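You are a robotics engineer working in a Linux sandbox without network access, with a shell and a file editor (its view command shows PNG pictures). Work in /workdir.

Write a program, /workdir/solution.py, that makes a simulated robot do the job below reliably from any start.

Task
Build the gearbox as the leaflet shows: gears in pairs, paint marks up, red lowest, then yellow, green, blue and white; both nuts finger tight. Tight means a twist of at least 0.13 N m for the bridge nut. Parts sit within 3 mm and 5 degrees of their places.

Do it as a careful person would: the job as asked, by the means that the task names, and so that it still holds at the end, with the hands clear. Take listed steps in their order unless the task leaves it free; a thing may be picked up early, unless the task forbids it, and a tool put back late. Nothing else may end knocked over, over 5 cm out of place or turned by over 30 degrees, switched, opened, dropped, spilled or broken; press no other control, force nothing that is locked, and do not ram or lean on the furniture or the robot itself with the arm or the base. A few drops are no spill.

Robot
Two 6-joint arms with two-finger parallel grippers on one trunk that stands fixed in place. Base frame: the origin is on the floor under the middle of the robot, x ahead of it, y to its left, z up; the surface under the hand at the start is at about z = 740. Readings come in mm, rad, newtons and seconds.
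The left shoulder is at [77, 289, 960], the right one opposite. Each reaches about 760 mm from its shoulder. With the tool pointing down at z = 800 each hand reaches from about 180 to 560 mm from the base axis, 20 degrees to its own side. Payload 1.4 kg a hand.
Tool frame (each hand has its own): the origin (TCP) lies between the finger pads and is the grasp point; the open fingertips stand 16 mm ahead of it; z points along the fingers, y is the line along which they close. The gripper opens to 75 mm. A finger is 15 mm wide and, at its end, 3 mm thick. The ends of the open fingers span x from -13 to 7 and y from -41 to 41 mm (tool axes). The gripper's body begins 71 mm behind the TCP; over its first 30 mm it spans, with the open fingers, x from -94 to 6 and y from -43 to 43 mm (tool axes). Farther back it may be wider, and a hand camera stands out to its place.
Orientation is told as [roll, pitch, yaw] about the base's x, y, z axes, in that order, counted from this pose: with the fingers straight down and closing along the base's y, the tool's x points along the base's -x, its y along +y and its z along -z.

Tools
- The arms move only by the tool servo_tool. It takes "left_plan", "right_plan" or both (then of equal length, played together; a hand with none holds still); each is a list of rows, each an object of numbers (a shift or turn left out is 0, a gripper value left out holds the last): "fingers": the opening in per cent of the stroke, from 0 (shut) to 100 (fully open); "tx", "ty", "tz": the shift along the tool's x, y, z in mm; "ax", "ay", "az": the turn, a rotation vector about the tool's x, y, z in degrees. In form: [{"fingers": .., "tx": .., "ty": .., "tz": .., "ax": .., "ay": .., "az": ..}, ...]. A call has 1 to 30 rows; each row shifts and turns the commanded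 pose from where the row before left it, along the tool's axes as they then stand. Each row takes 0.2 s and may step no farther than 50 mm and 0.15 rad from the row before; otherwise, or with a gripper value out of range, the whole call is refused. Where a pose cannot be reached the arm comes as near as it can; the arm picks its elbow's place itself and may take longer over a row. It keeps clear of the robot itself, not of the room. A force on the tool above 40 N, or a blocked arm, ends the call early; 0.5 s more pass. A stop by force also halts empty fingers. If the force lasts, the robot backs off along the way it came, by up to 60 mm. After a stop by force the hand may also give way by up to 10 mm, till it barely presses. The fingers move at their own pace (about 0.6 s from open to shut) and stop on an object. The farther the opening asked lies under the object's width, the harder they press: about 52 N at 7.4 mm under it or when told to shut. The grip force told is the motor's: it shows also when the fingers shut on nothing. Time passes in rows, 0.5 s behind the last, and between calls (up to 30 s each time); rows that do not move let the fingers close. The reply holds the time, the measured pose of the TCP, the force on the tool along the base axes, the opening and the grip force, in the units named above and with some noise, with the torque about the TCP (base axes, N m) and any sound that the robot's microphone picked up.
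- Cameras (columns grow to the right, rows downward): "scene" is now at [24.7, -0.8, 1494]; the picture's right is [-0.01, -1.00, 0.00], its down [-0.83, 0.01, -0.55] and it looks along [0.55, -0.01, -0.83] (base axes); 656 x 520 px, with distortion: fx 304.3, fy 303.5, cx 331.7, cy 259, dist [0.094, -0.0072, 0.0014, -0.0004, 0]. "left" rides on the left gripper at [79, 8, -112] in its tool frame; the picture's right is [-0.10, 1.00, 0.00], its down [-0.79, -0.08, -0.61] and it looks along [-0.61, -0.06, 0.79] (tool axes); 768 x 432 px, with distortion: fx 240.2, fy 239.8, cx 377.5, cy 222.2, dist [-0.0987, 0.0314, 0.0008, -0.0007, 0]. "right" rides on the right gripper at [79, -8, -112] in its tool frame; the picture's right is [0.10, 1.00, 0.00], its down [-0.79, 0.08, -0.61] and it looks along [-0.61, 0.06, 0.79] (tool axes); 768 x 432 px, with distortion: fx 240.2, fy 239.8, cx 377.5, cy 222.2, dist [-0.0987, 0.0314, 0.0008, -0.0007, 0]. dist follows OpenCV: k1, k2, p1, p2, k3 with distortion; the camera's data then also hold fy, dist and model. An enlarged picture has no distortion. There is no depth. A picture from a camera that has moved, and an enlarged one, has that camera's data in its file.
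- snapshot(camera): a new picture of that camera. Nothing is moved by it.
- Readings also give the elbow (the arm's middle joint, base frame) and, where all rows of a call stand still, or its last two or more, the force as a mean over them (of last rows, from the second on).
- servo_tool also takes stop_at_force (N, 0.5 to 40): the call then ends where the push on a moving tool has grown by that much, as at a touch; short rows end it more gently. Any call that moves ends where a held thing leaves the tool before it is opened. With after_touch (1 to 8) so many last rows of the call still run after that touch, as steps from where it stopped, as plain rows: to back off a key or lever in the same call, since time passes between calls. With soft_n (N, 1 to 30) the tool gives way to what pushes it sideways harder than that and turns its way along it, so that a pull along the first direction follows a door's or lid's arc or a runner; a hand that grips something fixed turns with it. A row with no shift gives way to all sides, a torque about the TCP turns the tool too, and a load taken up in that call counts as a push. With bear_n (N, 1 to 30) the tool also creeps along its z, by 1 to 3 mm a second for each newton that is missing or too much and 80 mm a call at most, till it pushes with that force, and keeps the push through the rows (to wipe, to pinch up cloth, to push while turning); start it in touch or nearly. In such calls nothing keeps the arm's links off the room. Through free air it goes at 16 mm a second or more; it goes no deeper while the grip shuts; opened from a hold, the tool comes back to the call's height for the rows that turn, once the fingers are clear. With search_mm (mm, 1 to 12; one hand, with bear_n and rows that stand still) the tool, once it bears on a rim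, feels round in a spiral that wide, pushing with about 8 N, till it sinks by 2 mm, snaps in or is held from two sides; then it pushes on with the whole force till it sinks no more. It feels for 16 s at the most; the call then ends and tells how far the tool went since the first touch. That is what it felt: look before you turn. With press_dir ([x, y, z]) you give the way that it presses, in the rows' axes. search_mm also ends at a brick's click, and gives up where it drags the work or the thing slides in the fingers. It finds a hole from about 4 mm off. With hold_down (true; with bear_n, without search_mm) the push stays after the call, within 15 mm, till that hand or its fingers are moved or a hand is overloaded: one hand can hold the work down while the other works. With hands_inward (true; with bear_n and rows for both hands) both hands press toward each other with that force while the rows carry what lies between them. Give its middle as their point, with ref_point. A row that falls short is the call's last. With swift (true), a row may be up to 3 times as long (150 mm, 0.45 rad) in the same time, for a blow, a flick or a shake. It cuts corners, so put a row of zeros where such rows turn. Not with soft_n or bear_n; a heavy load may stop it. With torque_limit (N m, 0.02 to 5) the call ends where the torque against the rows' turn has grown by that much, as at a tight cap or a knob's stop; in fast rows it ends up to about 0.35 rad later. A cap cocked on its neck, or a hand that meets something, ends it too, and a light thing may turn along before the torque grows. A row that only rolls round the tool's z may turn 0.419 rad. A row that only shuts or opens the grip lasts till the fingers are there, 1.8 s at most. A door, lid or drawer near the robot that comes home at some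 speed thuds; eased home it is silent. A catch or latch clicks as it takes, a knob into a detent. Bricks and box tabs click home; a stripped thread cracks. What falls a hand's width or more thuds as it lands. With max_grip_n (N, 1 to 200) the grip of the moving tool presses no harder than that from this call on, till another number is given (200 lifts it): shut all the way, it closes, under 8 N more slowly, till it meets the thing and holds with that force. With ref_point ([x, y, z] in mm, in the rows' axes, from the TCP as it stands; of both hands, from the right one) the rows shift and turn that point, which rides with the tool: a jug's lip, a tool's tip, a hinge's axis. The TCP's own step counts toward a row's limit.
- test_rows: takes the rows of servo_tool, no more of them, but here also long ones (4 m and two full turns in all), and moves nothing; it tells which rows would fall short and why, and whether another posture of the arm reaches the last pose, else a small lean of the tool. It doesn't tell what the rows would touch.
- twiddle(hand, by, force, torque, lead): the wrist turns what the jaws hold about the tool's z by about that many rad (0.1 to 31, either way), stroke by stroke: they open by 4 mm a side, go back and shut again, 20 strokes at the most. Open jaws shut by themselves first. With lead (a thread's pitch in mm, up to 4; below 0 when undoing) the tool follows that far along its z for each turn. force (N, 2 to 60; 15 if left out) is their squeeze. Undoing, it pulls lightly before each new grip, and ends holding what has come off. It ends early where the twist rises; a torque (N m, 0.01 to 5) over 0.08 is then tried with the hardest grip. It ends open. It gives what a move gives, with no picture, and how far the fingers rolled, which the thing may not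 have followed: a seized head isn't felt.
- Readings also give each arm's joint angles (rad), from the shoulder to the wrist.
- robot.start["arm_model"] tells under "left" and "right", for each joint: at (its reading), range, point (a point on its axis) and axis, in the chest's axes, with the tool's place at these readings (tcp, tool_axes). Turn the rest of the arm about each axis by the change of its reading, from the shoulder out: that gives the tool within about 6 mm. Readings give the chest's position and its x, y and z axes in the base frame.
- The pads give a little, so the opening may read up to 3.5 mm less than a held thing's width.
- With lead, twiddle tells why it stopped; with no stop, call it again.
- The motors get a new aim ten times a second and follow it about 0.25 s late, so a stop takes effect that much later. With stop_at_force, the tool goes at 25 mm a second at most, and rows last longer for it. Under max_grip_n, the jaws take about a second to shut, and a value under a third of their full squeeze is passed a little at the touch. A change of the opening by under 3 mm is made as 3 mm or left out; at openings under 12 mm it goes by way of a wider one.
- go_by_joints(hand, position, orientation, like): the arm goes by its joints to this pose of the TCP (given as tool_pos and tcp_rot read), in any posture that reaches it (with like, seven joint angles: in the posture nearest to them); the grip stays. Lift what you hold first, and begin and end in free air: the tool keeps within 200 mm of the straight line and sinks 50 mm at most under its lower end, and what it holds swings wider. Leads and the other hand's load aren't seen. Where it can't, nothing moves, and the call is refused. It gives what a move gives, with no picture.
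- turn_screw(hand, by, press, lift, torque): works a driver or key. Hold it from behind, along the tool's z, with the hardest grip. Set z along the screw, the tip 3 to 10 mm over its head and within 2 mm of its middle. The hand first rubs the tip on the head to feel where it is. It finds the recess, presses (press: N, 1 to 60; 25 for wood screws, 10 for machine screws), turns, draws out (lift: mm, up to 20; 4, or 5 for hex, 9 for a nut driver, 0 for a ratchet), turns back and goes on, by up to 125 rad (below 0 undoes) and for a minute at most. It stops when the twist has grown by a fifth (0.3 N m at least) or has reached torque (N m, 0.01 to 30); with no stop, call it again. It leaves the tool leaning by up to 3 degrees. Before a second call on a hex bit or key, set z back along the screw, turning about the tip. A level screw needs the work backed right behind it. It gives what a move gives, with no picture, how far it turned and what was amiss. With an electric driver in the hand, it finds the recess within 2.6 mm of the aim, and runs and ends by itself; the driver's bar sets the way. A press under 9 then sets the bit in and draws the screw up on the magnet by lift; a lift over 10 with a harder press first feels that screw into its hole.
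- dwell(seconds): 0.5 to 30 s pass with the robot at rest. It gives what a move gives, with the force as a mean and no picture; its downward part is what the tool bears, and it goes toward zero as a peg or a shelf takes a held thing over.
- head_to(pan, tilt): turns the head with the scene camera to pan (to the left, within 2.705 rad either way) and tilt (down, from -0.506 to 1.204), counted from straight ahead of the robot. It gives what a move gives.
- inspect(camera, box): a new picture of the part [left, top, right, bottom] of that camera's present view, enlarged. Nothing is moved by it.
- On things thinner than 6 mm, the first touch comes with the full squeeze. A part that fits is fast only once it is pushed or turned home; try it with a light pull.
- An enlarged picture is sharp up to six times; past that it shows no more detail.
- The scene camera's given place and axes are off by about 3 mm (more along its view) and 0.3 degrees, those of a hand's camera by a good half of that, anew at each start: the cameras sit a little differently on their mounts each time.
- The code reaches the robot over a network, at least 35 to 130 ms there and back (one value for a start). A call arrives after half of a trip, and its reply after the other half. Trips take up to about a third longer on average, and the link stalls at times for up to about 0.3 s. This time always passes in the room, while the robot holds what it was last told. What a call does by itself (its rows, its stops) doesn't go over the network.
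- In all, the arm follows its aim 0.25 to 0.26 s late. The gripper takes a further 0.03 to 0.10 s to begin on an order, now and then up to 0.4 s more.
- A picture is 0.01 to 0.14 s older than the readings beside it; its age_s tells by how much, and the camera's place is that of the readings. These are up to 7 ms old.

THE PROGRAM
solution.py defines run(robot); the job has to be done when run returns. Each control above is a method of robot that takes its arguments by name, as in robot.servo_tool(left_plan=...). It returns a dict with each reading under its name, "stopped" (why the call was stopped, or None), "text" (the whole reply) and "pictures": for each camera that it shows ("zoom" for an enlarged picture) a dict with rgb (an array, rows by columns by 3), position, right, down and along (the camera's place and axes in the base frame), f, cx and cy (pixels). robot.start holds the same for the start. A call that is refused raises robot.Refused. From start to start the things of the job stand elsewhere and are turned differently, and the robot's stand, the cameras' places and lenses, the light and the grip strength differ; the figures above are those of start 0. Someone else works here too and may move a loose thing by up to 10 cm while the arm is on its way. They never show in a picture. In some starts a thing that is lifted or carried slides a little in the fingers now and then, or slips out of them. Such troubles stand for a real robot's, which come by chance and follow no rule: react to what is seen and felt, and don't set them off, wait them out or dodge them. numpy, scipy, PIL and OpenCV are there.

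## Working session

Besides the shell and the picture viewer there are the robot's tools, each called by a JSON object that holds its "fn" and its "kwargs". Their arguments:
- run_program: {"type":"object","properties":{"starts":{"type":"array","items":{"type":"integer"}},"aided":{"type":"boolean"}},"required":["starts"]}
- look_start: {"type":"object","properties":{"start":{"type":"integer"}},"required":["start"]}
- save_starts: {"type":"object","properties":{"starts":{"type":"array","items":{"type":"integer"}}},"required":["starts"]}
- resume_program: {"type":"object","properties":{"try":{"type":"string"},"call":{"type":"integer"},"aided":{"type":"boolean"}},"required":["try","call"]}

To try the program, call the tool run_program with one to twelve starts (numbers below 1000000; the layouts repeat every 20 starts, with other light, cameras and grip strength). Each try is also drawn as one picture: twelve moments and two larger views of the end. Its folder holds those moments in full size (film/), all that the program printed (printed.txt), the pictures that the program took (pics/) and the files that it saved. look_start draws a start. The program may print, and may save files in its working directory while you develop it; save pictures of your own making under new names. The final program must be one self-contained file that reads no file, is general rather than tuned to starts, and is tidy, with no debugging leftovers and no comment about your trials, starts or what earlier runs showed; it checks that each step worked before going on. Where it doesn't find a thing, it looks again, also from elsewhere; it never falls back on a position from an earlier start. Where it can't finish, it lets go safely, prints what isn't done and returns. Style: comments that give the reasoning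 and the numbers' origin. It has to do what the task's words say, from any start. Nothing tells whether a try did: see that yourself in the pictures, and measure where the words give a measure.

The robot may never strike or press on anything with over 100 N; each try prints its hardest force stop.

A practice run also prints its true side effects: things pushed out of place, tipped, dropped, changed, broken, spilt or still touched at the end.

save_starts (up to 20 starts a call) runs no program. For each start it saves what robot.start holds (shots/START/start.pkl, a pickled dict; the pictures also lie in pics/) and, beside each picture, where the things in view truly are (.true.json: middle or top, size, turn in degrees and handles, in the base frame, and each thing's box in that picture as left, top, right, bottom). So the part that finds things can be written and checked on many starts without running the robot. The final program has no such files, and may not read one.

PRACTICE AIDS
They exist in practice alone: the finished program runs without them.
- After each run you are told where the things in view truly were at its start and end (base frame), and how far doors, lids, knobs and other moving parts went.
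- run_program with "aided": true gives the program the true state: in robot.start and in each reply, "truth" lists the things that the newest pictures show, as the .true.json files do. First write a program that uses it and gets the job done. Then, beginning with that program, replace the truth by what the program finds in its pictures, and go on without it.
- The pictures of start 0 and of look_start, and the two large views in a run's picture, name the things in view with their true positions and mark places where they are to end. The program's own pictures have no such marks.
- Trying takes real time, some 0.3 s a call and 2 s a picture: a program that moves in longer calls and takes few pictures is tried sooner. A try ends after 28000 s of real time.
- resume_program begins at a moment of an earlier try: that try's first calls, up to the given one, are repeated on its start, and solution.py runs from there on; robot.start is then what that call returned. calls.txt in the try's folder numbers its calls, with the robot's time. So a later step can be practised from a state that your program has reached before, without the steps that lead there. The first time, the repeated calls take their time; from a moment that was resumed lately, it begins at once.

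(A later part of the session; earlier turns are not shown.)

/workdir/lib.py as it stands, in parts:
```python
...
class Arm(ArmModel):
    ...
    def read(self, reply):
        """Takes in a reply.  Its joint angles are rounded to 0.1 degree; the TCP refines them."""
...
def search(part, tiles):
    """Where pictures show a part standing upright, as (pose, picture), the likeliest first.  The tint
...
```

View /workdir/runs/064_start127/v.png

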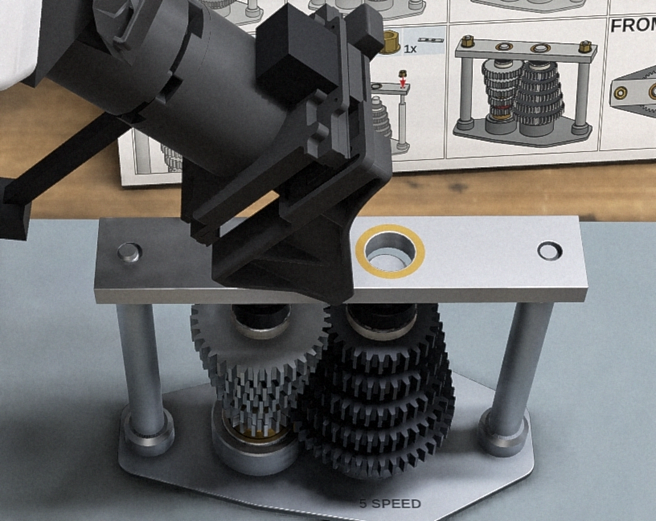

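```bash
cd /workdir && python3 - <<'EOF'
import glob,re,collections,numpy as np
np.set_printoptions(precision=1,suppress=True,linewidth=170)
vecs=lambda l:[np.array(x.split(),float) for x in re.findall(r'\[([-\d. e]+)\]',l)]
for f in sorted(glob.glob('/workdir/runs/0[456][03-7]_*/log.txt')):
    if not re.search('040|054|057|063',f): continue
    L=open(f).read().split('\n');P={};H=[];out=''
    for i,l in enumerate(L):
        m=re.match(r'\s+like (.*) ([\d.]+)$',l)
        if m and ('shaft' in m[1]) and 'nut' not in m[1] and not H: P[m[1]]=vecs(L[i-1])[0]
        if l.startswith('height'): H.append('%.0f'%vecs(l)[0].max())
    if not H: continue
    a,b=P['stud by the thin shaft'],P['stud by the thick shaft']
    print(f[14:-8],(P['thin shaft']-(b+(a-b)*137/200))[:2],(P['thick shaft']-(b+(a-b)*75/200))[:2],' '.join(H))
print('low picks / held supports')
for f in sorted(glob.glob('/workdir/runs/0[456]*/log.txt')):
    L=open(f).read().split('\n');o=[]
    for i,l in enumerate(L[:-2]):
        m=re.match(r'\s+like (.*) ([\d.]+)$',l)
        if m and float(m[2])<0.42 and L[i+1].split()[0]=='at': o.append('%s %s%s'%(m[1],m[2],' FAIL' if L[i+2].startswith(('closed','TROUBLE')) else ''))
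    if o: print(f[14:-8],o)
EOF
```

```text
040_start41 [0.7 2.1] [1.7 2.1] 26 21 -2
040_start42 [-1.4  1.3] [0.3 2. ] 22 1
040_start47 [-0.1 -2.3] [-1.  -0.9] 20 -0
040_start48 [-1.2 -0.3] [0.8 2.3] 13 -1
040_start49 [-0.6 -1.2] [-0.7 -0.5] 27 26 19 -0
040_start51 [ 0.1 -0. ] [-0.4  0.8] 19 -0
054_start60 [-0.9  1.9] [-0.4  1. ] 19 -1
054_start72 [-1.  -1.3] [-0.  -0.4] 27 20 1
054_start75 [ 0.4 -1.6] [0.1 0.8] 28 20 -0
054_start76 [-0.6  0.5] [0.2 0.6] 20 -1
054_start77 [ 0.9 -4. ] [-0.3  0.2] 27 28 19 -0
054_start79 [1.8 0.1] [-0.8  3.7] 20 -0
057_start101 [1.2 2.7] [1.2 1.4] 19 -0
057_start103 [ 0.1 -0.3] [ 2.2 -0. ] 23 -1
057_start105 [-0.9  0.8] [-1.   0.7] 26 27 18 -1
057_start106 [-0.7  0.8] [-0.6 -0.1] 17 -1
057_start111 [-0.4  0.3] [-0.6  0.1] 18 0
063_start104 [1.1 1.4] [1.3 2.5] 19 0
063_start122 [-1.3 -0.2] [-1.   0.1] 20 4 -1
063_start127 [-4.1 -0.3] [0.5 0.1] 23 13 14 13 16 14 14 13 20 14 13 13
063_start128 [-1.7  0.8] [-1.5  0.5] 19 -1
063_start130 [-1.  -0.2] [-0.9 -0.1] 20 2
low picks / held supports
043_start42 ['thick shaft 0.32']
049_start42 ['thick shaft 0.38']
053_start42 ['nut by the thin shaft 0.41']
057_start103 ['bridge 0.33']
057_start104 ['green bright gear 0.40 FAIL', 'green bright gear 0.41 FAIL', 'bridge 0.40 FAIL']
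063_start127 ['bridge 0.17 FAIL']
```

```bash
cd /workdir && cat src/75_nuts* src/67_righting*
```

```text
# ------------------------------------------------------------------------------------------------
# The nuts.  At the studs' height the wrist cannot point straight down, which twiddle would need, so
# the leaning hand swings round the stud, a third of a turn at a time.
# ------------------------------------------------------------------------------------------------
SWING = 2 * np.pi / 3 + 0.1      # with a little to spare, so that each stroke finds a pair of flats
NUT_TRAVEL = 9.0                 # from where the threads meet to the bridge
# Stops on torque count what lies beyond the joints' friction.  0.13 N m is asked; the jaws would be
# wedged open by the nut's corners at about 0.6.
TOUCH_TORQUE, TIGHT_TORQUE = 0.15, 0.35


def plan_strokes(bench, nut):
    """An arm, the least lean at which it can swing round a stud, and the yaw where a swing begins."""
    others, yaws = bench.cylinders(nut), np.arange(-2.2, 2.21, 0.1)
    span = int(np.ceil(SWING / 0.1)) + 3
    for lean, arm in product(LEANS, bench.arms):
        free = [clearance(arm, column(grip_pose(nut, tool_axes(yaw, lean), nut.onto.pose.p), (25, -3)),
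                          nut.width + 10, others) > 2 for yaw in yaws]
        middles = yaws[np.convolve(free, np.ones(span), "same") == span]
        if len(middles):
            note('plan', arm.name, lean, np.degrees(middles[[0, -1]]))  # DEV
            return arm, lean, np.median(middles) + SWING / 2
    raise Trouble("no hand can swing round the stud")


def pass_over(bench, nut, taker, lean):
    """Stands a nut on a spot where the taker reaches it, near the middle, so that the other hand does too."""
    others = bench.cylinders(nut)
    for point in sorted(free_spots(bench, nut), key=lambda point: abs(point[1])):
        if approach(taker, nut, lean, others, point)[0] > 6:
            arm, R = fetch(bench, nut, point, (HOVER, 0), lift=25)
            stand_up(bench, arm, point, R)
            return bench.park(arm)
    raise Trouble(f"there is no spot to pass the {nut.name} over")


def start_nut(bench, nut):
    """Puts a nut on the tip of its stud, which goes 6 mm into it before the threads meet."""
    stud, (arm, lean, yaw) = nut.onto, plan_strokes(bench, nut)
    if not nut.stands() or approach(arm, nut, lean, bench.cylinders(nut))[0] < 0:
        pass_over(bench, nut, arm, lean)
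    room, R_pick = approach(arm, nut, lean, bench.cylinders(nut))
    if room < 0:
        raise Trouble(f"the {arm.name} hand has no room to take the {nut.name}")
    pick(bench, arm, nut, upright_grip(nut, R_pick), lift=25)
    R = tool_axes(yaw - 0.1, lean)
    for nudge in nudges(R, (0.7, 0.7, 1.7, -0.3, 2.7)):      # the fit puts a stud's tip 0.7 mm too far off
        bench.travel(arm, *vantage(bench, arm, stud.pose.p + 25 * UP, R, halo(stud.pose.p, 8)))
        top = sight_fixed(arm, stud, STUD_TIP).p
        check_hold(arm)
        arm.go(*arm.held.tool_for(top + 25 * UP, R), step=15, learn=0.6)
        line_up(arm, top + nudge + NUT_HEIGHT * UP, R, 9, 3)
        if lower(arm, top + nudge + 4 * UP, R, 2) > 4.5:
            feel(arm, 2)
        check_hold(arm)
        pose = arm.held.pose.moved(arm.p, arm.R)
        note('nut on', pose.p - top, np.degrees(turn_of(pose.R)))  # DEV
        if pose.p[2] < top[2] + NUT_HEIGHT - 4 and pose.axis[2] > np.cos(0.1):
            break
        arm.go(*arm.held.tool_for(top + 25 * UP, R), step=5)
    else:
        raise Trouble(f"the {nut.name} does not go onto its stud")
    release(arm, 20)
    return arm


def stroke(arm, nut, lean, last, torque, pace):
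    """Turns the gripped nut clockwise to this yaw of the hand, at `pace` rad a row, bearing down a
    little.  Returns how far the hand got, and whether the torque stopped it."""
    first = yaw_of(arm.goal[1])
    count = min(int((first - last) / pace) + 1, 24)          # one call: each has its own zero torque
    turns = min(first - last, count * pace) * np.arange(1, count + 1) / count
    stopped = False
    try:
        arm.follow([grip_pose(nut, tool_axes(first - angle, lean), nut.pose.p - (1 + PITCH * angle / (2 * np.pi)) * UP)
                    for angle in turns], torque_limit=torque)
    except Trouble as trouble:
        stopped = "torque" in str(trouble)
    angle = first - yaw_of(arm.R)
    nut.pose = Pose(nut.pose.p - PITCH * angle / (2 * np.pi) * UP, turn(-angle * UP) @ nut.pose.R)
    note('stroke %.0f' % np.degrees(angle), arm.torque, arm.gap, arm.reply['stopped'])  # DEV
    return angle, stopped


def regrip(arm, nut, lean, yaw):
    """Swings the open hand back round a nut on its stud to this yaw, and takes it by the next flats."""
    def swing_back():
        first, last = yaw_of(arm.goal[1]), yaw - (yaw - yaw_of(nut.pose.R)) % nut.shape.period
        arm.follow([grip_pose(nut, tool_axes(first + t * (last - first), lean), nut.pose.p)
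                    for t in eased(int(abs(last - first) / 0.12) + 1)], learn=0.5)

    swing_back()
    p, _ = grip_pose(nut, arm.goal[1], sight(arm, nut, Pose(nut.pose.p, nut.pose.R, 1.5, 0.03, 0.1)).p)
    if abs(wrap(yaw_of(nut.pose.R) - yaw_of(arm.R), nut.shape.period)) > 0.12:
        swing_back()
    else:
        arm.goal = p, arm.goal[1]
    arm.settle(2)
    close_on(arm, nut, nut.width + 0.7)      # the pads may meet the flats a little askew


def tighten(bench, nut):
    """Screws a nut down its stud, and tightens it."""
    arm, lean, yaw = plan_strokes(bench, nut)
    R = tool_axes(yaw - 0.5, lean)
    bench.travel(arm, *grip_pose(nut, R, nut.pose.p + 20 * UP), opening=nut.width + 10)
    arm.go(*grip_pose(nut, R, sight(arm, nut, Pose(nut.pose.p, nut.pose.R, 2.5, 0.02, 0.1)).p), step=5, learn=0.6)
    # The way down takes 18 strokes.  Once the nut has touched, slow strokes tighten it, till one is
    # stopped by the torque after hardly more than the pads' and the wrist's give.
    seat, touched = bench.seat(nut).p[2], False
    for _ in range(36):
        regrip(arm, nut, lean, yaw)
        note('nut', nut.pose.p - nut.onto.pose.p, np.degrees(turn_of(nut.pose.R)))  # DEV
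        slow = touched and nut.pose.p[2] < seat + 3
        angle, stopped = stroke(arm, nut, lean, yaw - SWING, *((TIGHT_TORQUE, 0.03) if slow else (TOUCH_TORQUE, 0.1)))
        arm.set_fingers(nut.width + 10)
        if slow and stopped and angle < 0.6:
            break
        touched = slow or stopped
    else:
        raise Trouble(f"the {nut.name} does not get tight")
    arm.go(arm.goal[0] + HOVER * UP, step=10)
    bench.park(arm)


# ------------------------------------------------------------------------------------------------
# Taking up a part that has fallen.  One that leans is taken by its top as it is.  One that lies on
# its side or its face is taken round the waist, and handed to the other hand with its top first.
# Grips are told here as the tool's pose in the part's own frame.
# ------------------------------------------------------------------------------------------------
PAD = vec(1, 0, 11)                  # the middle of the pads' ends, in the tool's axes
# Where the waists are: a nut's is its flange, and a shaft stays level in the pads well off its middle.
WAISTS = {"shaft": np.arange(-3, 4) * 19 - SHAFT_LENGTH / 2, "ring": [-6.0], "gear": [-13.0], "nut": [-12.0]}
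# Over the gearbox both wrists have the most freedom when the part's top points across the robot,
# level or a little up, and straight across or a little toward it: these two angles.
MEETING, MEETING_ANGLES = vec(450, 0, 1020), ((0.0, 0.0), (0.0, 0.5), (0.45, 0.5))
SPINS = np.arange(24) * np.pi / 12


def fixed(grip):
    """The function that gives the tool's pose for a grip from the part's pose."""
    return lambda pose: (pose.point(grip[0]), pose.R @ grip[1])


def top_grips(part, lean):
    return [grip_pose(part, tool_axes(spin, lean), np.zeros(3)) for spin in SPINS[::4 if part.kind == "nut" else 1]]


def waist_grips(part):
    """The width that the fingers meet, and the grips.  The pads bite into a gear as far as its pitch
    circle; of one that is too wide they take the wall, with the tip of one finger in the bore."""
    outer = part.teeth - 0.8 if part.kind == "gear" else part.blocks[0, 1]
    width, waists, shifts = 2 * outer, WAISTS[part.kind], [0.0]
    if width > STROKE - 3:
        width, waists, shifts = outer - part.bore + 2, [-18.0], np.outer((1, -1), vec(0, (outer + part.bore - 2) / 2, 0))
    axes = [tool_axes(spin, lean) for spin, lean in product(SPINS, np.pi + 0.15 * np.arange(-13, 14))]
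    return width, [(waist * UP - R @ (PAD + shift), R) for R, waist, shift in product(axes, waists, shifts)]


def ranked(arm, pose, grips, width, others):
    """Those grips that an arm has reach and room for, with a merit for room and an easy posture."""
    options, gap = [], min(width + 16, STROKE)
    for grip in grips:
        p, R = fixed(grip)(pose)
        strain = norm(turn_of(R @ tool_axes(arm.bearing_of(p), 0.3).T))
        if R[2, 2] < -0.65 and strain < 1.9 and placed(hand_spheres(round(gap), arm.side), p, R)[:, 2].min() > MAT:
            room = min(clearance(arm, column((p, R), (HOVER, 15, 0)), gap, others), ROOMY)
            options += [(room - 4 * strain, grip)] if room > 0 else []
    return options


def hands_apart(giver, taker, part, given, width, taken):
    """How near the hands come to each other, and to the taker's line of sight, with these two grips."""
    giving, eye = placed(hand_spheres(round(width), giver.side), *given), taken[0] + taken[1] @ taker.mount[0]
    taking = np.vstack([placed(hand_spheres(round(part.width + 12), taker.side), *pose) for pose in column(taken, (0, 20))]
                       + [spheres_along(eye + HOVER * UP, 15 * UP, 5)])
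    return (cdist(giving[:, :3], taking[:, :3]) - giving[:, 3:] - taking[:, 3]).min()


def retreat(pose, axis):
    """A giver's way from its grip: back from the part, and then away from the other hand."""
    p, R = pose
    return [(p - 45 * R[:, 2], R), (p - 45 * R[:, 2] - 50 * axis, R)]


def meetings(bench, giver, taker, part, given, width, lean):
    """The part's poses in the air at which the taker can get it by its top, each with that grip; the
    ones come first that keep the hands apart and the joints from their limits."""
    others, options = bench.cylinders(part), []
    tops = [(hands_apart(giver, taker, part, given, width, top), top) for top in top_grips(part, lean)]
    for (rise, back), spin in product(MEETING_ANGLES, SPINS):
        axis = vec(-np.sin(back), taker.side * np.cos(back), np.tan(rise))
        pose = Pose(MEETING, swing(UP, unit(axis)) @ turn(spin * UP))
        giving = fixed(given)(pose)
        ease = giver.ease(*giving)
        if ease > 0 and clearance(giver, [giving, *retreat(giving, pose.axis)], width, others) > 10:
            for apart, top in tops:
                poses = column(fixed(top)(pose), (0, 2 * HOVER), pose.axis)
                least = min(ease, *(taker.ease(*end) for end in poses)) if apart > 0 else 0
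                if least > 0 and clearance(taker, poses, STROKE, others) > 10:
                    options.append((min(apart, 8) + 15 * min(least, 0.4), pose, top))
    return [option[1:] for option in sorted(options, key=lambda option: -option[0])]


def take_over(giver, taker, part, top):
    """Has the taker, which is lined up before the part, take it from the giver."""
    # Each arm errs in its own way, and the part may have swung between the giver's pads.
    waist, known = (PAD - giver.held.pose.p) @ giver.held.pose.R, giver.held.pose.moved(giver.p, giver.R)
    prior = Pose(known.point(waist), known.R, 4, 0.05, 0.1).at(-waist)
    pose = sight(taker, part, prior, part.shape, np.outer((0, 0.12, -0.12), giver.R[:, 1]))
    note('handed', pose.p - known.p, np.degrees(turn_of(pose.R @ known.R.T)))  # DEV
    for height, step in ((10, 8), (0, 4)):
        taker.go(*column(fixed(top)(pose), [height], pose.axis)[0], step=step, learn=0.6)
    st(taker, 'at')  # DEV
    close_on(taker, part, part.width)
    taker.held, giver.held = Held(part, as_gripped(part, pose.seen_from(taker.p, taker.R)), taker.gap), None
    # The weight is shifted before the giver opens, or the soft arms would jump.
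    for arm, load in ((taker, part.mass), (giver, 0.0)):
        arm.posture.load = load
        arm.go(*arm.goal)


def hand_over(bench, giver, taker, part, given, width, options):
    """Takes a part by its waist, and passes it to the taker at the first meeting that is to be reached."""
    pick(bench, giver, part, fixed(given), 45, width)
    for pose, top in options[:6]:
        with suppress(Trouble):
            far, near = column(fixed(top)(pose), (2 * HOVER, HOVER), pose.axis)
            ways = (route(giver, *fixed(given)(pose), width, *bench.around(giver)),
                    route(taker, *far, STROKE, bench.cylinders(part), EMPTY))
            break
    else:
        raise Trouble(f"the hands find no way to pass the {part.name} over")
    giver.follow(ways[0], learn=0.6)
    taker.follow(ways[1], part.width + 12, learn=0.6)
    try:
        taker.go(*near, step=10, learn=0.6)
        take_over(giver, taker, part, top)
    except Trouble:
        if not taker.held:
            taker.set_fingers(part.width + 12)
            taker.go(*far, step=10)
        raise
    giver.set_fingers(width + 24)
    for back in retreat(giver.goal, pose.axis):
        giver.go(*back, step=8)
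    bench.park(giver)
    check_hold(taker)


def take_leaning(bench, part, holds):
    others = bench.cylinders(part)
    options = [(merit - 5 * lean, arm, grip, R) for arm in bench.arms for lean, R in holds[arm]
               for merit, grip in ranked(arm, part.pose, top_grips(part, lean), part.width, others)]
    if options:
        _, arm, grip, R = max(options, key=lambda option: option[0])
        note('top grip', arm.name, '%.1f' % _, len(options))  # DEV
        pick(bench, arm, part, fixed(grip), 45)
        return arm, R


def take_overturned(bench, part, holds):
    others, (width, grips), options = bench.cylinders(part), waist_grips(part), []
    # Either end of a ring or a shaft may serve as its top.
    poses = [part.pose, part.pose.at(2 * part.centre, turn(vec(np.pi, 0, 0)))][:1 + (part.kind in ("ring", "shaft"))]
    for pose, (giver, taker) in product(poses, (bench.arms, bench.arms[::-1])):
        for merit, (p, R) in ranked(giver, pose, grips, width, others) if holds[taker] else ():
            # A hand that comes from the underside leaves the more room for the other.
            merit += 6 * R[2, 2] - 0.1 * abs((p + R @ PAD - part.centre)[2])
            options.append((merit, pose, giver, taker, (p, R)))
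    for _, pose, giver, taker, grip in sorted(options, key=lambda option: -option[0])[:12]:
        lean, R = min(holds[taker], key=lambda hold: abs(hold[0] - 0.55))
        note('waist grip', giver.name, '%.1f' % _, len(options), lean, grip[0], grip[1][:, 2], '%.0f' % time.process_time())  # DEV
        if found := meetings(bench, giver, taker, part, grip, width, lean):
            part.pose = pose
            hand_over(bench, giver, taker, part, grip, width, found)
            return taker, R


def fetch(bench, part, target, heights, lift):
    """Gets a part into a hand that can hold it upright at these heights over a target.  Returns the arm
    and its axes for that."""
    if part.stands():
        arm, R_pick, R = plan(bench, part, target, heights)
        pick(bench, arm, part, upright_grip(part, R_pick), lift)
        return arm, R
    # Each arm's leans that have room at the target, with its axes there.
    holds = {arm: [(lean, R) for lean in LEANS
                   for room, R in [approach(arm, part, lean, bench.cylinders(part), target, heights)] if room >= 0]
             for arm in bench.arms}
    if taken := (take_overturned if part.overturned() else take_leaning)(bench, part, holds):
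        return taken
    raise Trouble(f"no hand has room and reach for the {part.name} as it lies")
```

```bash
cd /workdir && wc -l src/* && cat src/50_survey.py src/60_bench.py
```

```text
   150 src/10_geometry.py
    67 src/20_kinematics.py
    59 src/25_arm.py
   194 src/27_motion.py
   128 src/30_calibration.py
   256 src/40_fitting.py
   179 src/45_parts.py
   135 src/50_survey.py
    95 src/52_fallen.py
   107 src/55_room.py
   222 src/60_bench.py
   280 src/65_handling.py
   170 src/67_righting.py
   133 src/70_steps.py
   125 src/75_nuts.py
   106 src/90_job.py
  2406 total


# ------------------------------------------------------------------------------------------------
# Finding the parts.  A tile is a picture and the area (x0, x1, y0, y1) of the table that it shows.
# ------------------------------------------------------------------------------------------------
TABLE = (280, 660, -450, 450)        # all of the table that the hands reach


def table_grid(area, step, z):
    x, y = np.mgrid[area[0]:area[1]:step, area[2]:area[3]:step]
    return np.dstack([x, y, np.full_like(x, z)])


def tint_likeness(colours, tint):
    """0 to 1: by hue and saturation, which the light changes little, and a wide range of shade."""
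    colour, darkest, brightest = TINTS[tint]
    chroma = lambda c: (c + 10) / np.sum(c + 10, -1, keepdims=True)
    shade = colours.max(-1)
    astray = np.maximum(darkest - shade, 0) + np.maximum(shade - brightest, 0)
    unlike = np.sum((chroma(colours) - chroma(vec(*colour))) ** 2, -1)
    return np.exp(-0.5 * (unlike / 0.11 ** 2 + (astray / 20) ** 2))


def toothed(view, pose, teeth):
    """0 to 1: how much of the flicker along a gear's pitch circle has the rhythm of its teeth."""
    angles = np.arange(360) * np.pi / 180
    grey = view.colours(pose.point(teeth * heading(angles) - 7 * UP)).mean(1)
    power = np.abs(np.fft.rfft(grey)) ** 2
    return power[teeth - 1:teeth + 2].sum() / (power[12:60].sum() + 1e4)


def likeness(part, view, pose, by_teeth=False):
    """0 to 1: how surely the thing that was fitted at this pose is that part."""
    # The bridge's outline is its own, and its bushes turn pale in glare.
    if part.kind == "bridge" or pose.axis @ unit(view.pos - pose.p) < 0.2:
        return pose.support
    # A shaft that passes through the part may hide half of its marks.
    value = pose.support * np.percentile(tint_likeness(view.colours(pose.point(part.mark)), part.tint), 67)
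    return value * min(1, 0.1 + 2 * toothed(view, pose, part.teeth)) if by_teeth and part.teeth else value


def search(part, tiles):
    """Where pictures show a part standing upright, as (pose, picture), the likeliest first.  The tint
    picks the places at which the edges are tried."""
    step, shape, rough, found = 1.5, part.outline(), [], []
    for view, area in tiles:
        places = table_grid(area, step, part.level if part.placed else MAT + part.height)
        middle, pixels = places.mean((0, 1)), view.project(places[:, :, None] + part.mark[::3])
        likely = (tint_likeness(view.sample(pixels), part.tint).mean(-1) > 0.4) & view.inside(pixels).all(-1)
        score = np.full(likely.shape, -1.0)
        score[likely] = edge_scores(shape.round_part(), view, middle, np.eye(3),
                                    places[likely] - middle, step * view.scale(middle))
        rough += [(score.flat[i], view, places.reshape(-1, 3)[i]) for i in peaks(score, 5)]
    for _, view, p in sorted(rough, key=lambda r: -r[0])[:10]:
        turns = [turn(spin * UP) for spin in np.arange(0, shape.period or 0.01, 0.05)]
        R = max(turns, key=lambda R: edge_scores(shape, view, p, R, np.zeros(3), step * view.scale(p)))
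        pose = fit(shape, view, Pose(p, R, (1.5, 1.5, 0.3), 0.005, 0.1))
        found.append((likeness(part, view, pose, by_teeth=True), Pose(pose.p, pose.R), view))
    return [(pose, view) for value, pose, view in sorted(found, key=lambda f: -f[0]) if value > 0.3]


def cross_bearings(priors, views):
    """Where gears are by the bearings in which these pictures show them near their priors.  Those
    seen fewer than three times, or from within 20 degrees, are left out."""
    sightings, found = {gear: [] for gear in priors}, {}
    for view, (gear, prior) in product(views, priors.items()):
        if view.scale(prior.p) > 0.5 and view.inside(view.project(prior.p), 25):
            pose = fit(gear.shape, view, prior)
            if likeness(gear, view, pose) > 0.08:     # the hubs are but a few pixels wide
                sightings[gear].append((view.pos, unit(pose.p - view.pos)))
    for gear, lines in sightings.items():
        while len(lines) >= 3:
            eyes, rays = np.transpose(lines, (1, 0, 2))
            point = triangulate(eyes, rays, np.zeros(len(lines), int), pull=0.0)[0]
            miss = np.linalg.norm(np.cross(point - eyes, rays), axis=1)
            if miss.max() < 1.5:
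                if (rays @ rays.T).min() < np.cos(0.35):
                    found[gear] = point
                break
            del lines[miss.argmax()]
    return found


def rigid_fit_of_most(a, b):
    """A rigid fit without the pairs that stay over 5 mm apart: a gear may have been moved."""
    while len(a) >= 5:
        shift, R = rigid_fit(a, b)
        miss = np.linalg.norm(shift + np.array(a) @ R.T - b, axis=1)
        if miss.max() < 5:
            return shift, R
        a, b = (np.delete(points, miss.argmax(), 0) for points in (a, b))
    raise Trouble("the hand cameras show too few gears to level the frame by")


def areas(rows, columns):
    xs, ys = np.linspace(*TABLE[:2], rows + 1), np.linspace(*TABLE[2:], columns + 1)
    return [(*xs[i:i + 2], *ys[j:j + 2]) for i, j in product(range(rows), range(columns))]


def scene_tiles(robot, rows, columns, pan=0.0, tilt=1.0):
    """The table in so many enlarged pictures of the scene camera."""
    robot.head_to(pan=pan, tilt=tilt)
    lens, tiles = View(robot.snapshot(camera="scene")["pictures"]["scene"]), []
    for area in areas(rows, columns):
        corners = list(product(area[:2] + vec(-25, 25), area[2:] + vec(-25, 25), (MAT, SHAFT_TOP + 5)))
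        tiles.append((View(robot.inspect(camera="scene", box=box_round(lens, corners))["pictures"]["zoom"]), area))
    return tiles


def hand_tiles(arm):
    """What a hand's camera shows well of the table, in areas small enough to be seen from one angle."""
    view, cells = arm.look(), areas(4, 9)
    middles = np.array([(np.mean(cell[:2]), np.mean(cell[2:]), MAT + 15) for cell in cells])
    shown = view.inside(view.project(middles), 20) & ~behind_hand(view, middles)
    return [(view, cell) for cell, middle, seen in zip(cells, middles, shown) if seen and view.scale(middle) > 0.55]


def observe(arm, shape, prior, turns=((0, 0, 0),)):
    """Takes an enlarged picture of where a thing should be, and fits its shape there."""
    spread = 2.5 * np.sqrt(np.diag(prior.cov)[:3])
    view = arm.look(prior.point(shape.corners(4)) + np.array(list(product(*zip(-spread, spread)))) @ prior.R.T)
    return fit(shape, view, prior, turns), view


def sight(arm, part, prior, shape=None, turns=((0, 0, 0),)):
    """Measures a part where it should be; what does not show is looked at again from higher up."""
    for rise, enough in ((0, 0.25), (15, 0.15)):     # a part gives 0.3 to 0.8, an empty place under 0.1
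        if rise:
            arm.go(arm.goal[0] + rise * UP, step=8)
        pose, view = observe(arm, shape or part.outline(), prior, turns)
        note('   like', part.name, '%.2f' % likeness(part, view, pose))  # DEV
        if likeness(part, view, pose) > enough:
            part.pose = pose
            return pose
    raise Trouble(f"the {part.name} is not to be seen where it should be")


# ------------------------------------------------------------------------------------------------
# The bench: the robot with what it knows of the things before it.
# ------------------------------------------------------------------------------------------------
# The base's plate and the feet of its posts, as blocks.
BASE_BLOCKS = ([(y, radius, 0, 6) for y, radius in ((0, 58), (62, 45), (-40, 42), (95, 35))]
               + [(y, radius, 0, top) for y in STUD_AT.values() for radius, top in ((27, 6), (16, 22))])
# Poses of the left hand (the right one's are mirrored): x, y, z, yaw, lean, roll.  The tour covers the
# reach in which the work is done and turns every joint widely, while neighbouring pictures still
# share most of their view.  The lookouts show the mat, also behind the gearbox.
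TOUR = [(330, 250, 1000, -0.3, 0.0, 0.0), (400, 300, 995, -0.7, 0.2, 0.15),
        (480, 250, 995, -0.9, 0.45, 0.0), (510, 200, 995, -0.3, 0.5, -0.15),
        (460, 60, 1000, -0.55, 0.5, 0.0), (400, 20, 1000, 0.0, 0.35, 0.15),
        (350, 0, 995, 0.4, 0.15, 0.0), (330, 100, 1060, -0.2, 0.3, -0.2),
        (260, 150, 1000, -0.6, -0.1, 0.0), (270, 40, 900, 0.0, 0.1, 0.1),
        (290, 120, 860, -0.4, 0.4, 0.0), (280, 280, 860, -0.2, 0.1, -0.2),
        (300, 380, 900, -0.8, 0.3, 0.2), (300, 350, 1000, 0.2, 0.0, 0.0)]
LOOKOUTS = [(490, 230, 975, -0.9, 0.3, 0.0), (440, 150, 975, 0.5, 0.2, 0.0)]
VIEWPOINTS = [(0.0, 0.0), (0.45, 0.8), (0.45, -0.8)]     # lean and yaw: from above, and from each side


def mirrored(arm, x, y, z, yaw, lean, roll):
    return vec(x, arm.side * y, z), tool_axes(arm.side * yaw, lean) @ turn(vec(arm.side * roll, 0, 0))


def line_through(small, large):
    """The base's axes, from a point on its thin side and one on its thick side."""
    return turn(np.arctan2(large[0] - small[0], small[1] - large[1]) * UP)


class Bench:
    def __init__(self, robot):
        self.robot, self.kit = robot, Kit()
        self.arms, self.calibrated = [], False
        self.reference = None        # the last tiles in which every part was accounted for

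    # -- where things are
    def base(self):
        """The base's pose by its studs: its place by the better seen, its line by both."""
        R = line_through(*(stud.pose.p for stud in self.kit.studs))
        stud = min(self.kit.studs, key=lambda stud: np.trace(stud.pose.cov[:3, :3]))
        return Pose(stud.pose.p - R @ vec(0, stud.station, stud.height), R)

    def seat(self, part):
        """The pose that a part is to have in the gearbox."""
        base = self.base()
        below, level = (part.onto.pose.p, part.onto.level) if part.onto else (base.p, MAT)
        return Pose(below + (part.level - level) * UP, base.R)

    def cylinders(self, *without):
        found = [(0, 0, 1000, MAT - 15)]         # the table, told low: the fingers may come near it
        found += [(*shaft.first_seen[:2], 17, MAT + 21)      # the cups that the shafts stand in
                  for shaft in self.kit.shafts if shaft.first_seen is not None]
        if self.kit.studs[0].pose:
            found += cylinders_of(BASE_BLOCKS, self.base())
        for part in self.kit.parts:
            if part.pose and part not in without:
                found += cylinders_of(part.blocks, part.pose)
        return np.array(found)

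    # -- moving about
    def around(self, arm):
        """What an arm has to keep clear of, and the cargo that it has to keep clear."""
        if not arm.held:
            return self.cylinders(), EMPTY
        return self.cylinders(arm.held.part), placed(points_of(arm.held.part.blocks), arm.held.pose.p, arm.held.pose.R)

    def travel(self, arm, p, R, opening=None, learn=0.6):
        """Takes the hand, and what it holds, to a pose by a free way."""
        arm.follow(route(arm, p, R, max(arm.gap, opening or 0), *self.around(arm)), opening, learn)

    def park(self, arm):
        self.travel(arm, *arm.parking, learn=0.0)
        arm.anchor()

    # -- looking round
    def in_sight(self, view, point, *without):
        """Whether no other known thing stands at a point, or between it and a camera."""
        return distance(spheres_along(point - 4 * UP, view.pos, 2, 4), self.cylinders(*without)) > 0

    def still_there(self, part, tiles):
        """False unless a part shows where it was, or is hidden there."""
        if part.pose is None:
            return False
        view = min(tiles, key=lambda tile: abs(np.mean(tile[1][2:]) - part.pose.p[1]))[0]
        if not part.placed and not self.in_sight(view, part.pose.p, part):
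            return True
        pose = fit(part.outline(), view, Pose(part.pose.p, part.pose.R, (2.5, 2.5, 0.3), 0.005, 0.03))
        self.dev.append('%.2f' % likeness(part, view, pose))  # DEV
        return likeness(part, view, pose) > 0.25

    def looks(self):
        """Tiles of the whole table, from one place after another."""
        yield scene_tiles(self.robot, 2, 3)
        yield scene_tiles(self.robot, 2, 3, 0.35, 0.85)
        for arm in self.arms if self.calibrated else ():
            tiles = []
            for lookout in LOOKOUTS:
                self.travel(arm, *mirrored(arm, *lookout), opening=STROKE)
                tiles += hand_tiles(arm)
            self.park(arm)
            yield tiles

    def overlook(self, point, least_lean=0.0, aside=0.0):
        """Points a hand at a point from over the gearbox's height, and returns its arm."""
        options, cylinders = [], self.cylinders()
        over = lambda R: (point + R[:, 2] * (STUD_TOP + HOVER - point[2]) / R[2, 2], R)
        for lean, arm in product([lean for lean in LEANS if lean >= least_lean], self.arms):
            room, yaw = best_yaw(arm, yaws_round(arm.bearing_of(point) + aside),
                                 lambda yaw: [over(tool_axes(yaw, lean))], STROKE, cylinders, point)
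            options.append((room - 10 * lean + 0.01 * arm.side * point[1], room, arm, over(tool_axes(yaw, lean))))
        _, room, arm, pose = max(options, key=lambda option: option[0])
        if room < 0:
            raise Trouble("no hand reaches a place to look from")
        self.travel(arm, *pose, opening=STROKE)
        return arm

    def locate(self, part, changed):
        """Looks closely for a part, which may lie any way, where the table has changed and where the
        part was last seen.  Its empty place has changed too, so the farthest area comes first."""
        was, found = part.last_seen, [(0.3, None)]
        changed = sorted(changed, key=lambda area: -norm(middle_of(area) - was)) + [area_round([was], 20)]
        others = np.array([other.pose.point(other.centre) for other in self.kit.parts if other.pose])
        for viewpoint, area in product(VIEWPOINTS, changed):
            arm = self.overlook(middle_of(area), *viewpoint)
            x0, x1, y0, y1 = area_round([middle_of(area)], part.span + 20)
            view = arm.look(list(product((x0, x1, *area[:2]), (y0, y1, *area[2:]), (MAT, MAT + 40))))
            self.park(arm)
            for value, pose in search_fallen(part, view, area):      # it is hardly where another part is
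                found.append((value * (1.0 if cdist([pose.point(part.centre)], others).min() > 10 else 0.6), pose))
            value, part.pose = max(found, key=lambda f: f[0])
            located(part, view, area, viewpoint, value)  # DEV
            if value > 0.45:     # a part gives 0.4 to 0.7, other things under 0.35
                break
        if part.pose and part.stands():
            part.pose = Pose(at_height(part.pose.p, MAT + part.height), turn(yaw_of(part.pose.R) * UP))

    def find_base(self, marks, tiles):
        """Finds the base by its two bearings or shafts, and puts all that is on it there."""
        for (small, _), (large, _) in product(*(search(mark, tiles) for mark in marks)):
            if abs(norm((small.p - large.p)[:2]) - SHAFT_AT[THIN]) < 3:
                R = line_through(small.p, large.p)
                for part in self.kit.parts:
                    if part.placed:
                        part.pose = Pose(at_height(large.p + part.station * R[:, 1], part.level), R, 3)
                note('base found', large.p, np.degrees(yaw_of(R)))  # DEV
                return True
        return False

    def survey(self):
        """Makes sure that the base and the loose parts are where they were, for someone may move them,
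        and looks for those that are not; a part that is not found has no pose.  The arms are parked."""
        marks = [shaft if shaft.placed else shaft.onto for shaft in self.kit.shafts]
        loose = [part for part in self.kit.order if not part.placed]
        tiles, looks = scene_tiles(self.robot, 1, 2), self.looks()
        self.dev = []  # DEV
        adrift = not all(self.still_there(mark, tiles) for mark in marks)
        for part in loose:       # one that has fallen is found first, for it may hide the others
            if not self.still_there(part, tiles):
                note('gone', part.name)  # DEV
                part.forget()
                if self.calibrated and part.last_seen is not None:
                    self.locate(part, changes(self.reference, tiles))
        note('there', ' '.join(self.dev), 'adrift' * adrift)  # DEV
        while (adrift or not all(part.pose for part in loose)) and (look := next(looks, None)):
            adrift = adrift and not self.find_base(marks, look)
            for part in loose:
                if marks[0].pose and not part.pose:
                    part.pose = next((pose for pose, view in search(part, look) if self.in_sight(view, pose.p)), None)
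                    if self.calibrated: note('found', part.name, part.pose and part.pose.p)  # DEV
        if not marks[0].pose:
            raise Trouble("the base is not to be found")
        if self.reference is None or all(part.pose for part in loose):
            self.reference = tiles

    # -- getting ready
    def prepare(self):
        """Finds the parts, and calibrates the arms."""
        self.arms = [Arm(self.robot, name) for name in ("left", "right")]
        for arm in self.arms:
            arm.anchor()
        self.survey()
        for part in self.kit.order:
            part.first_seen = part.pose.p if part.pose else None
        shots = [shot for arm in self.arms for shot in self.tour(arm)]
        adjust_bundle(shots, *match_corners([view for _, _, view in shots]))
        self.level_frame(shots)
        self.calibrated = True

    def tour(self, arm):
        """Takes an arm round its tour and returns its shots.  As yet the hand may be 20 mm from where
        it is reckoned, so the low poses are raised till they have ample room."""
        shots = []
        for p, R in (mirrored(arm, *pose) for pose in TOUR):
            while p[2] < 980 and clearance(arm, arm.poses_to(p, R, 20), STROKE, self.cylinders(), bend=0.3) < 30:
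                p = p + 20 * UP
                note('tour raised', p)  # DEV
            arm.go(p, R, step=35)
            view = arm.look()
            shots.append((arm, arm.posture, view))
        self.park(arm)
        return shots

    def level_frame(self, shots):
        """Turns and shifts the arms' common frame, which the bundle adjustment leaves up to some degrees
        off, so that the gears lie where the survey has them: on a level mat."""
        for arm, posture, view in shots:
            (view.pos, view.R), view.hand = arm.camera_pose(posture), (*arm.tool_pose(posture), STROKE, None)
        # The TCP's readings are right to some millimetres, which is good enough to find the gears by.
        frame = rigid_fit([view.hand[0] for _, _, view in shots],
                          [arm.chain.pose(posture.q)[0] for arm, posture, _ in shots])
        for spread in (7, 2):
            priors = {gear: Pose(gear.pose.p, shift=spread).seen_from(*frame) for gear in self.kit.gears if gear.pose}
            seen = cross_bearings(priors, [view for _, _, view in shots])
            frame = rigid_fit_of_most(list(seen.values()), [gear.pose.p for gear in seen])
            self.dev = seen, frame  # DEV
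        for arm in self.arms:
            arm.links = arm.links.moved(*frame)
            arm.moved_to(arm.posture.q)
            arm.goal = arm.p, arm.R
        note('level', np.degrees(turn_of(frame[1])), np.array([frame[0] + frame[1] @ p - gear.pose.p for gear, p in seen.items()]).T)  # DEV
```

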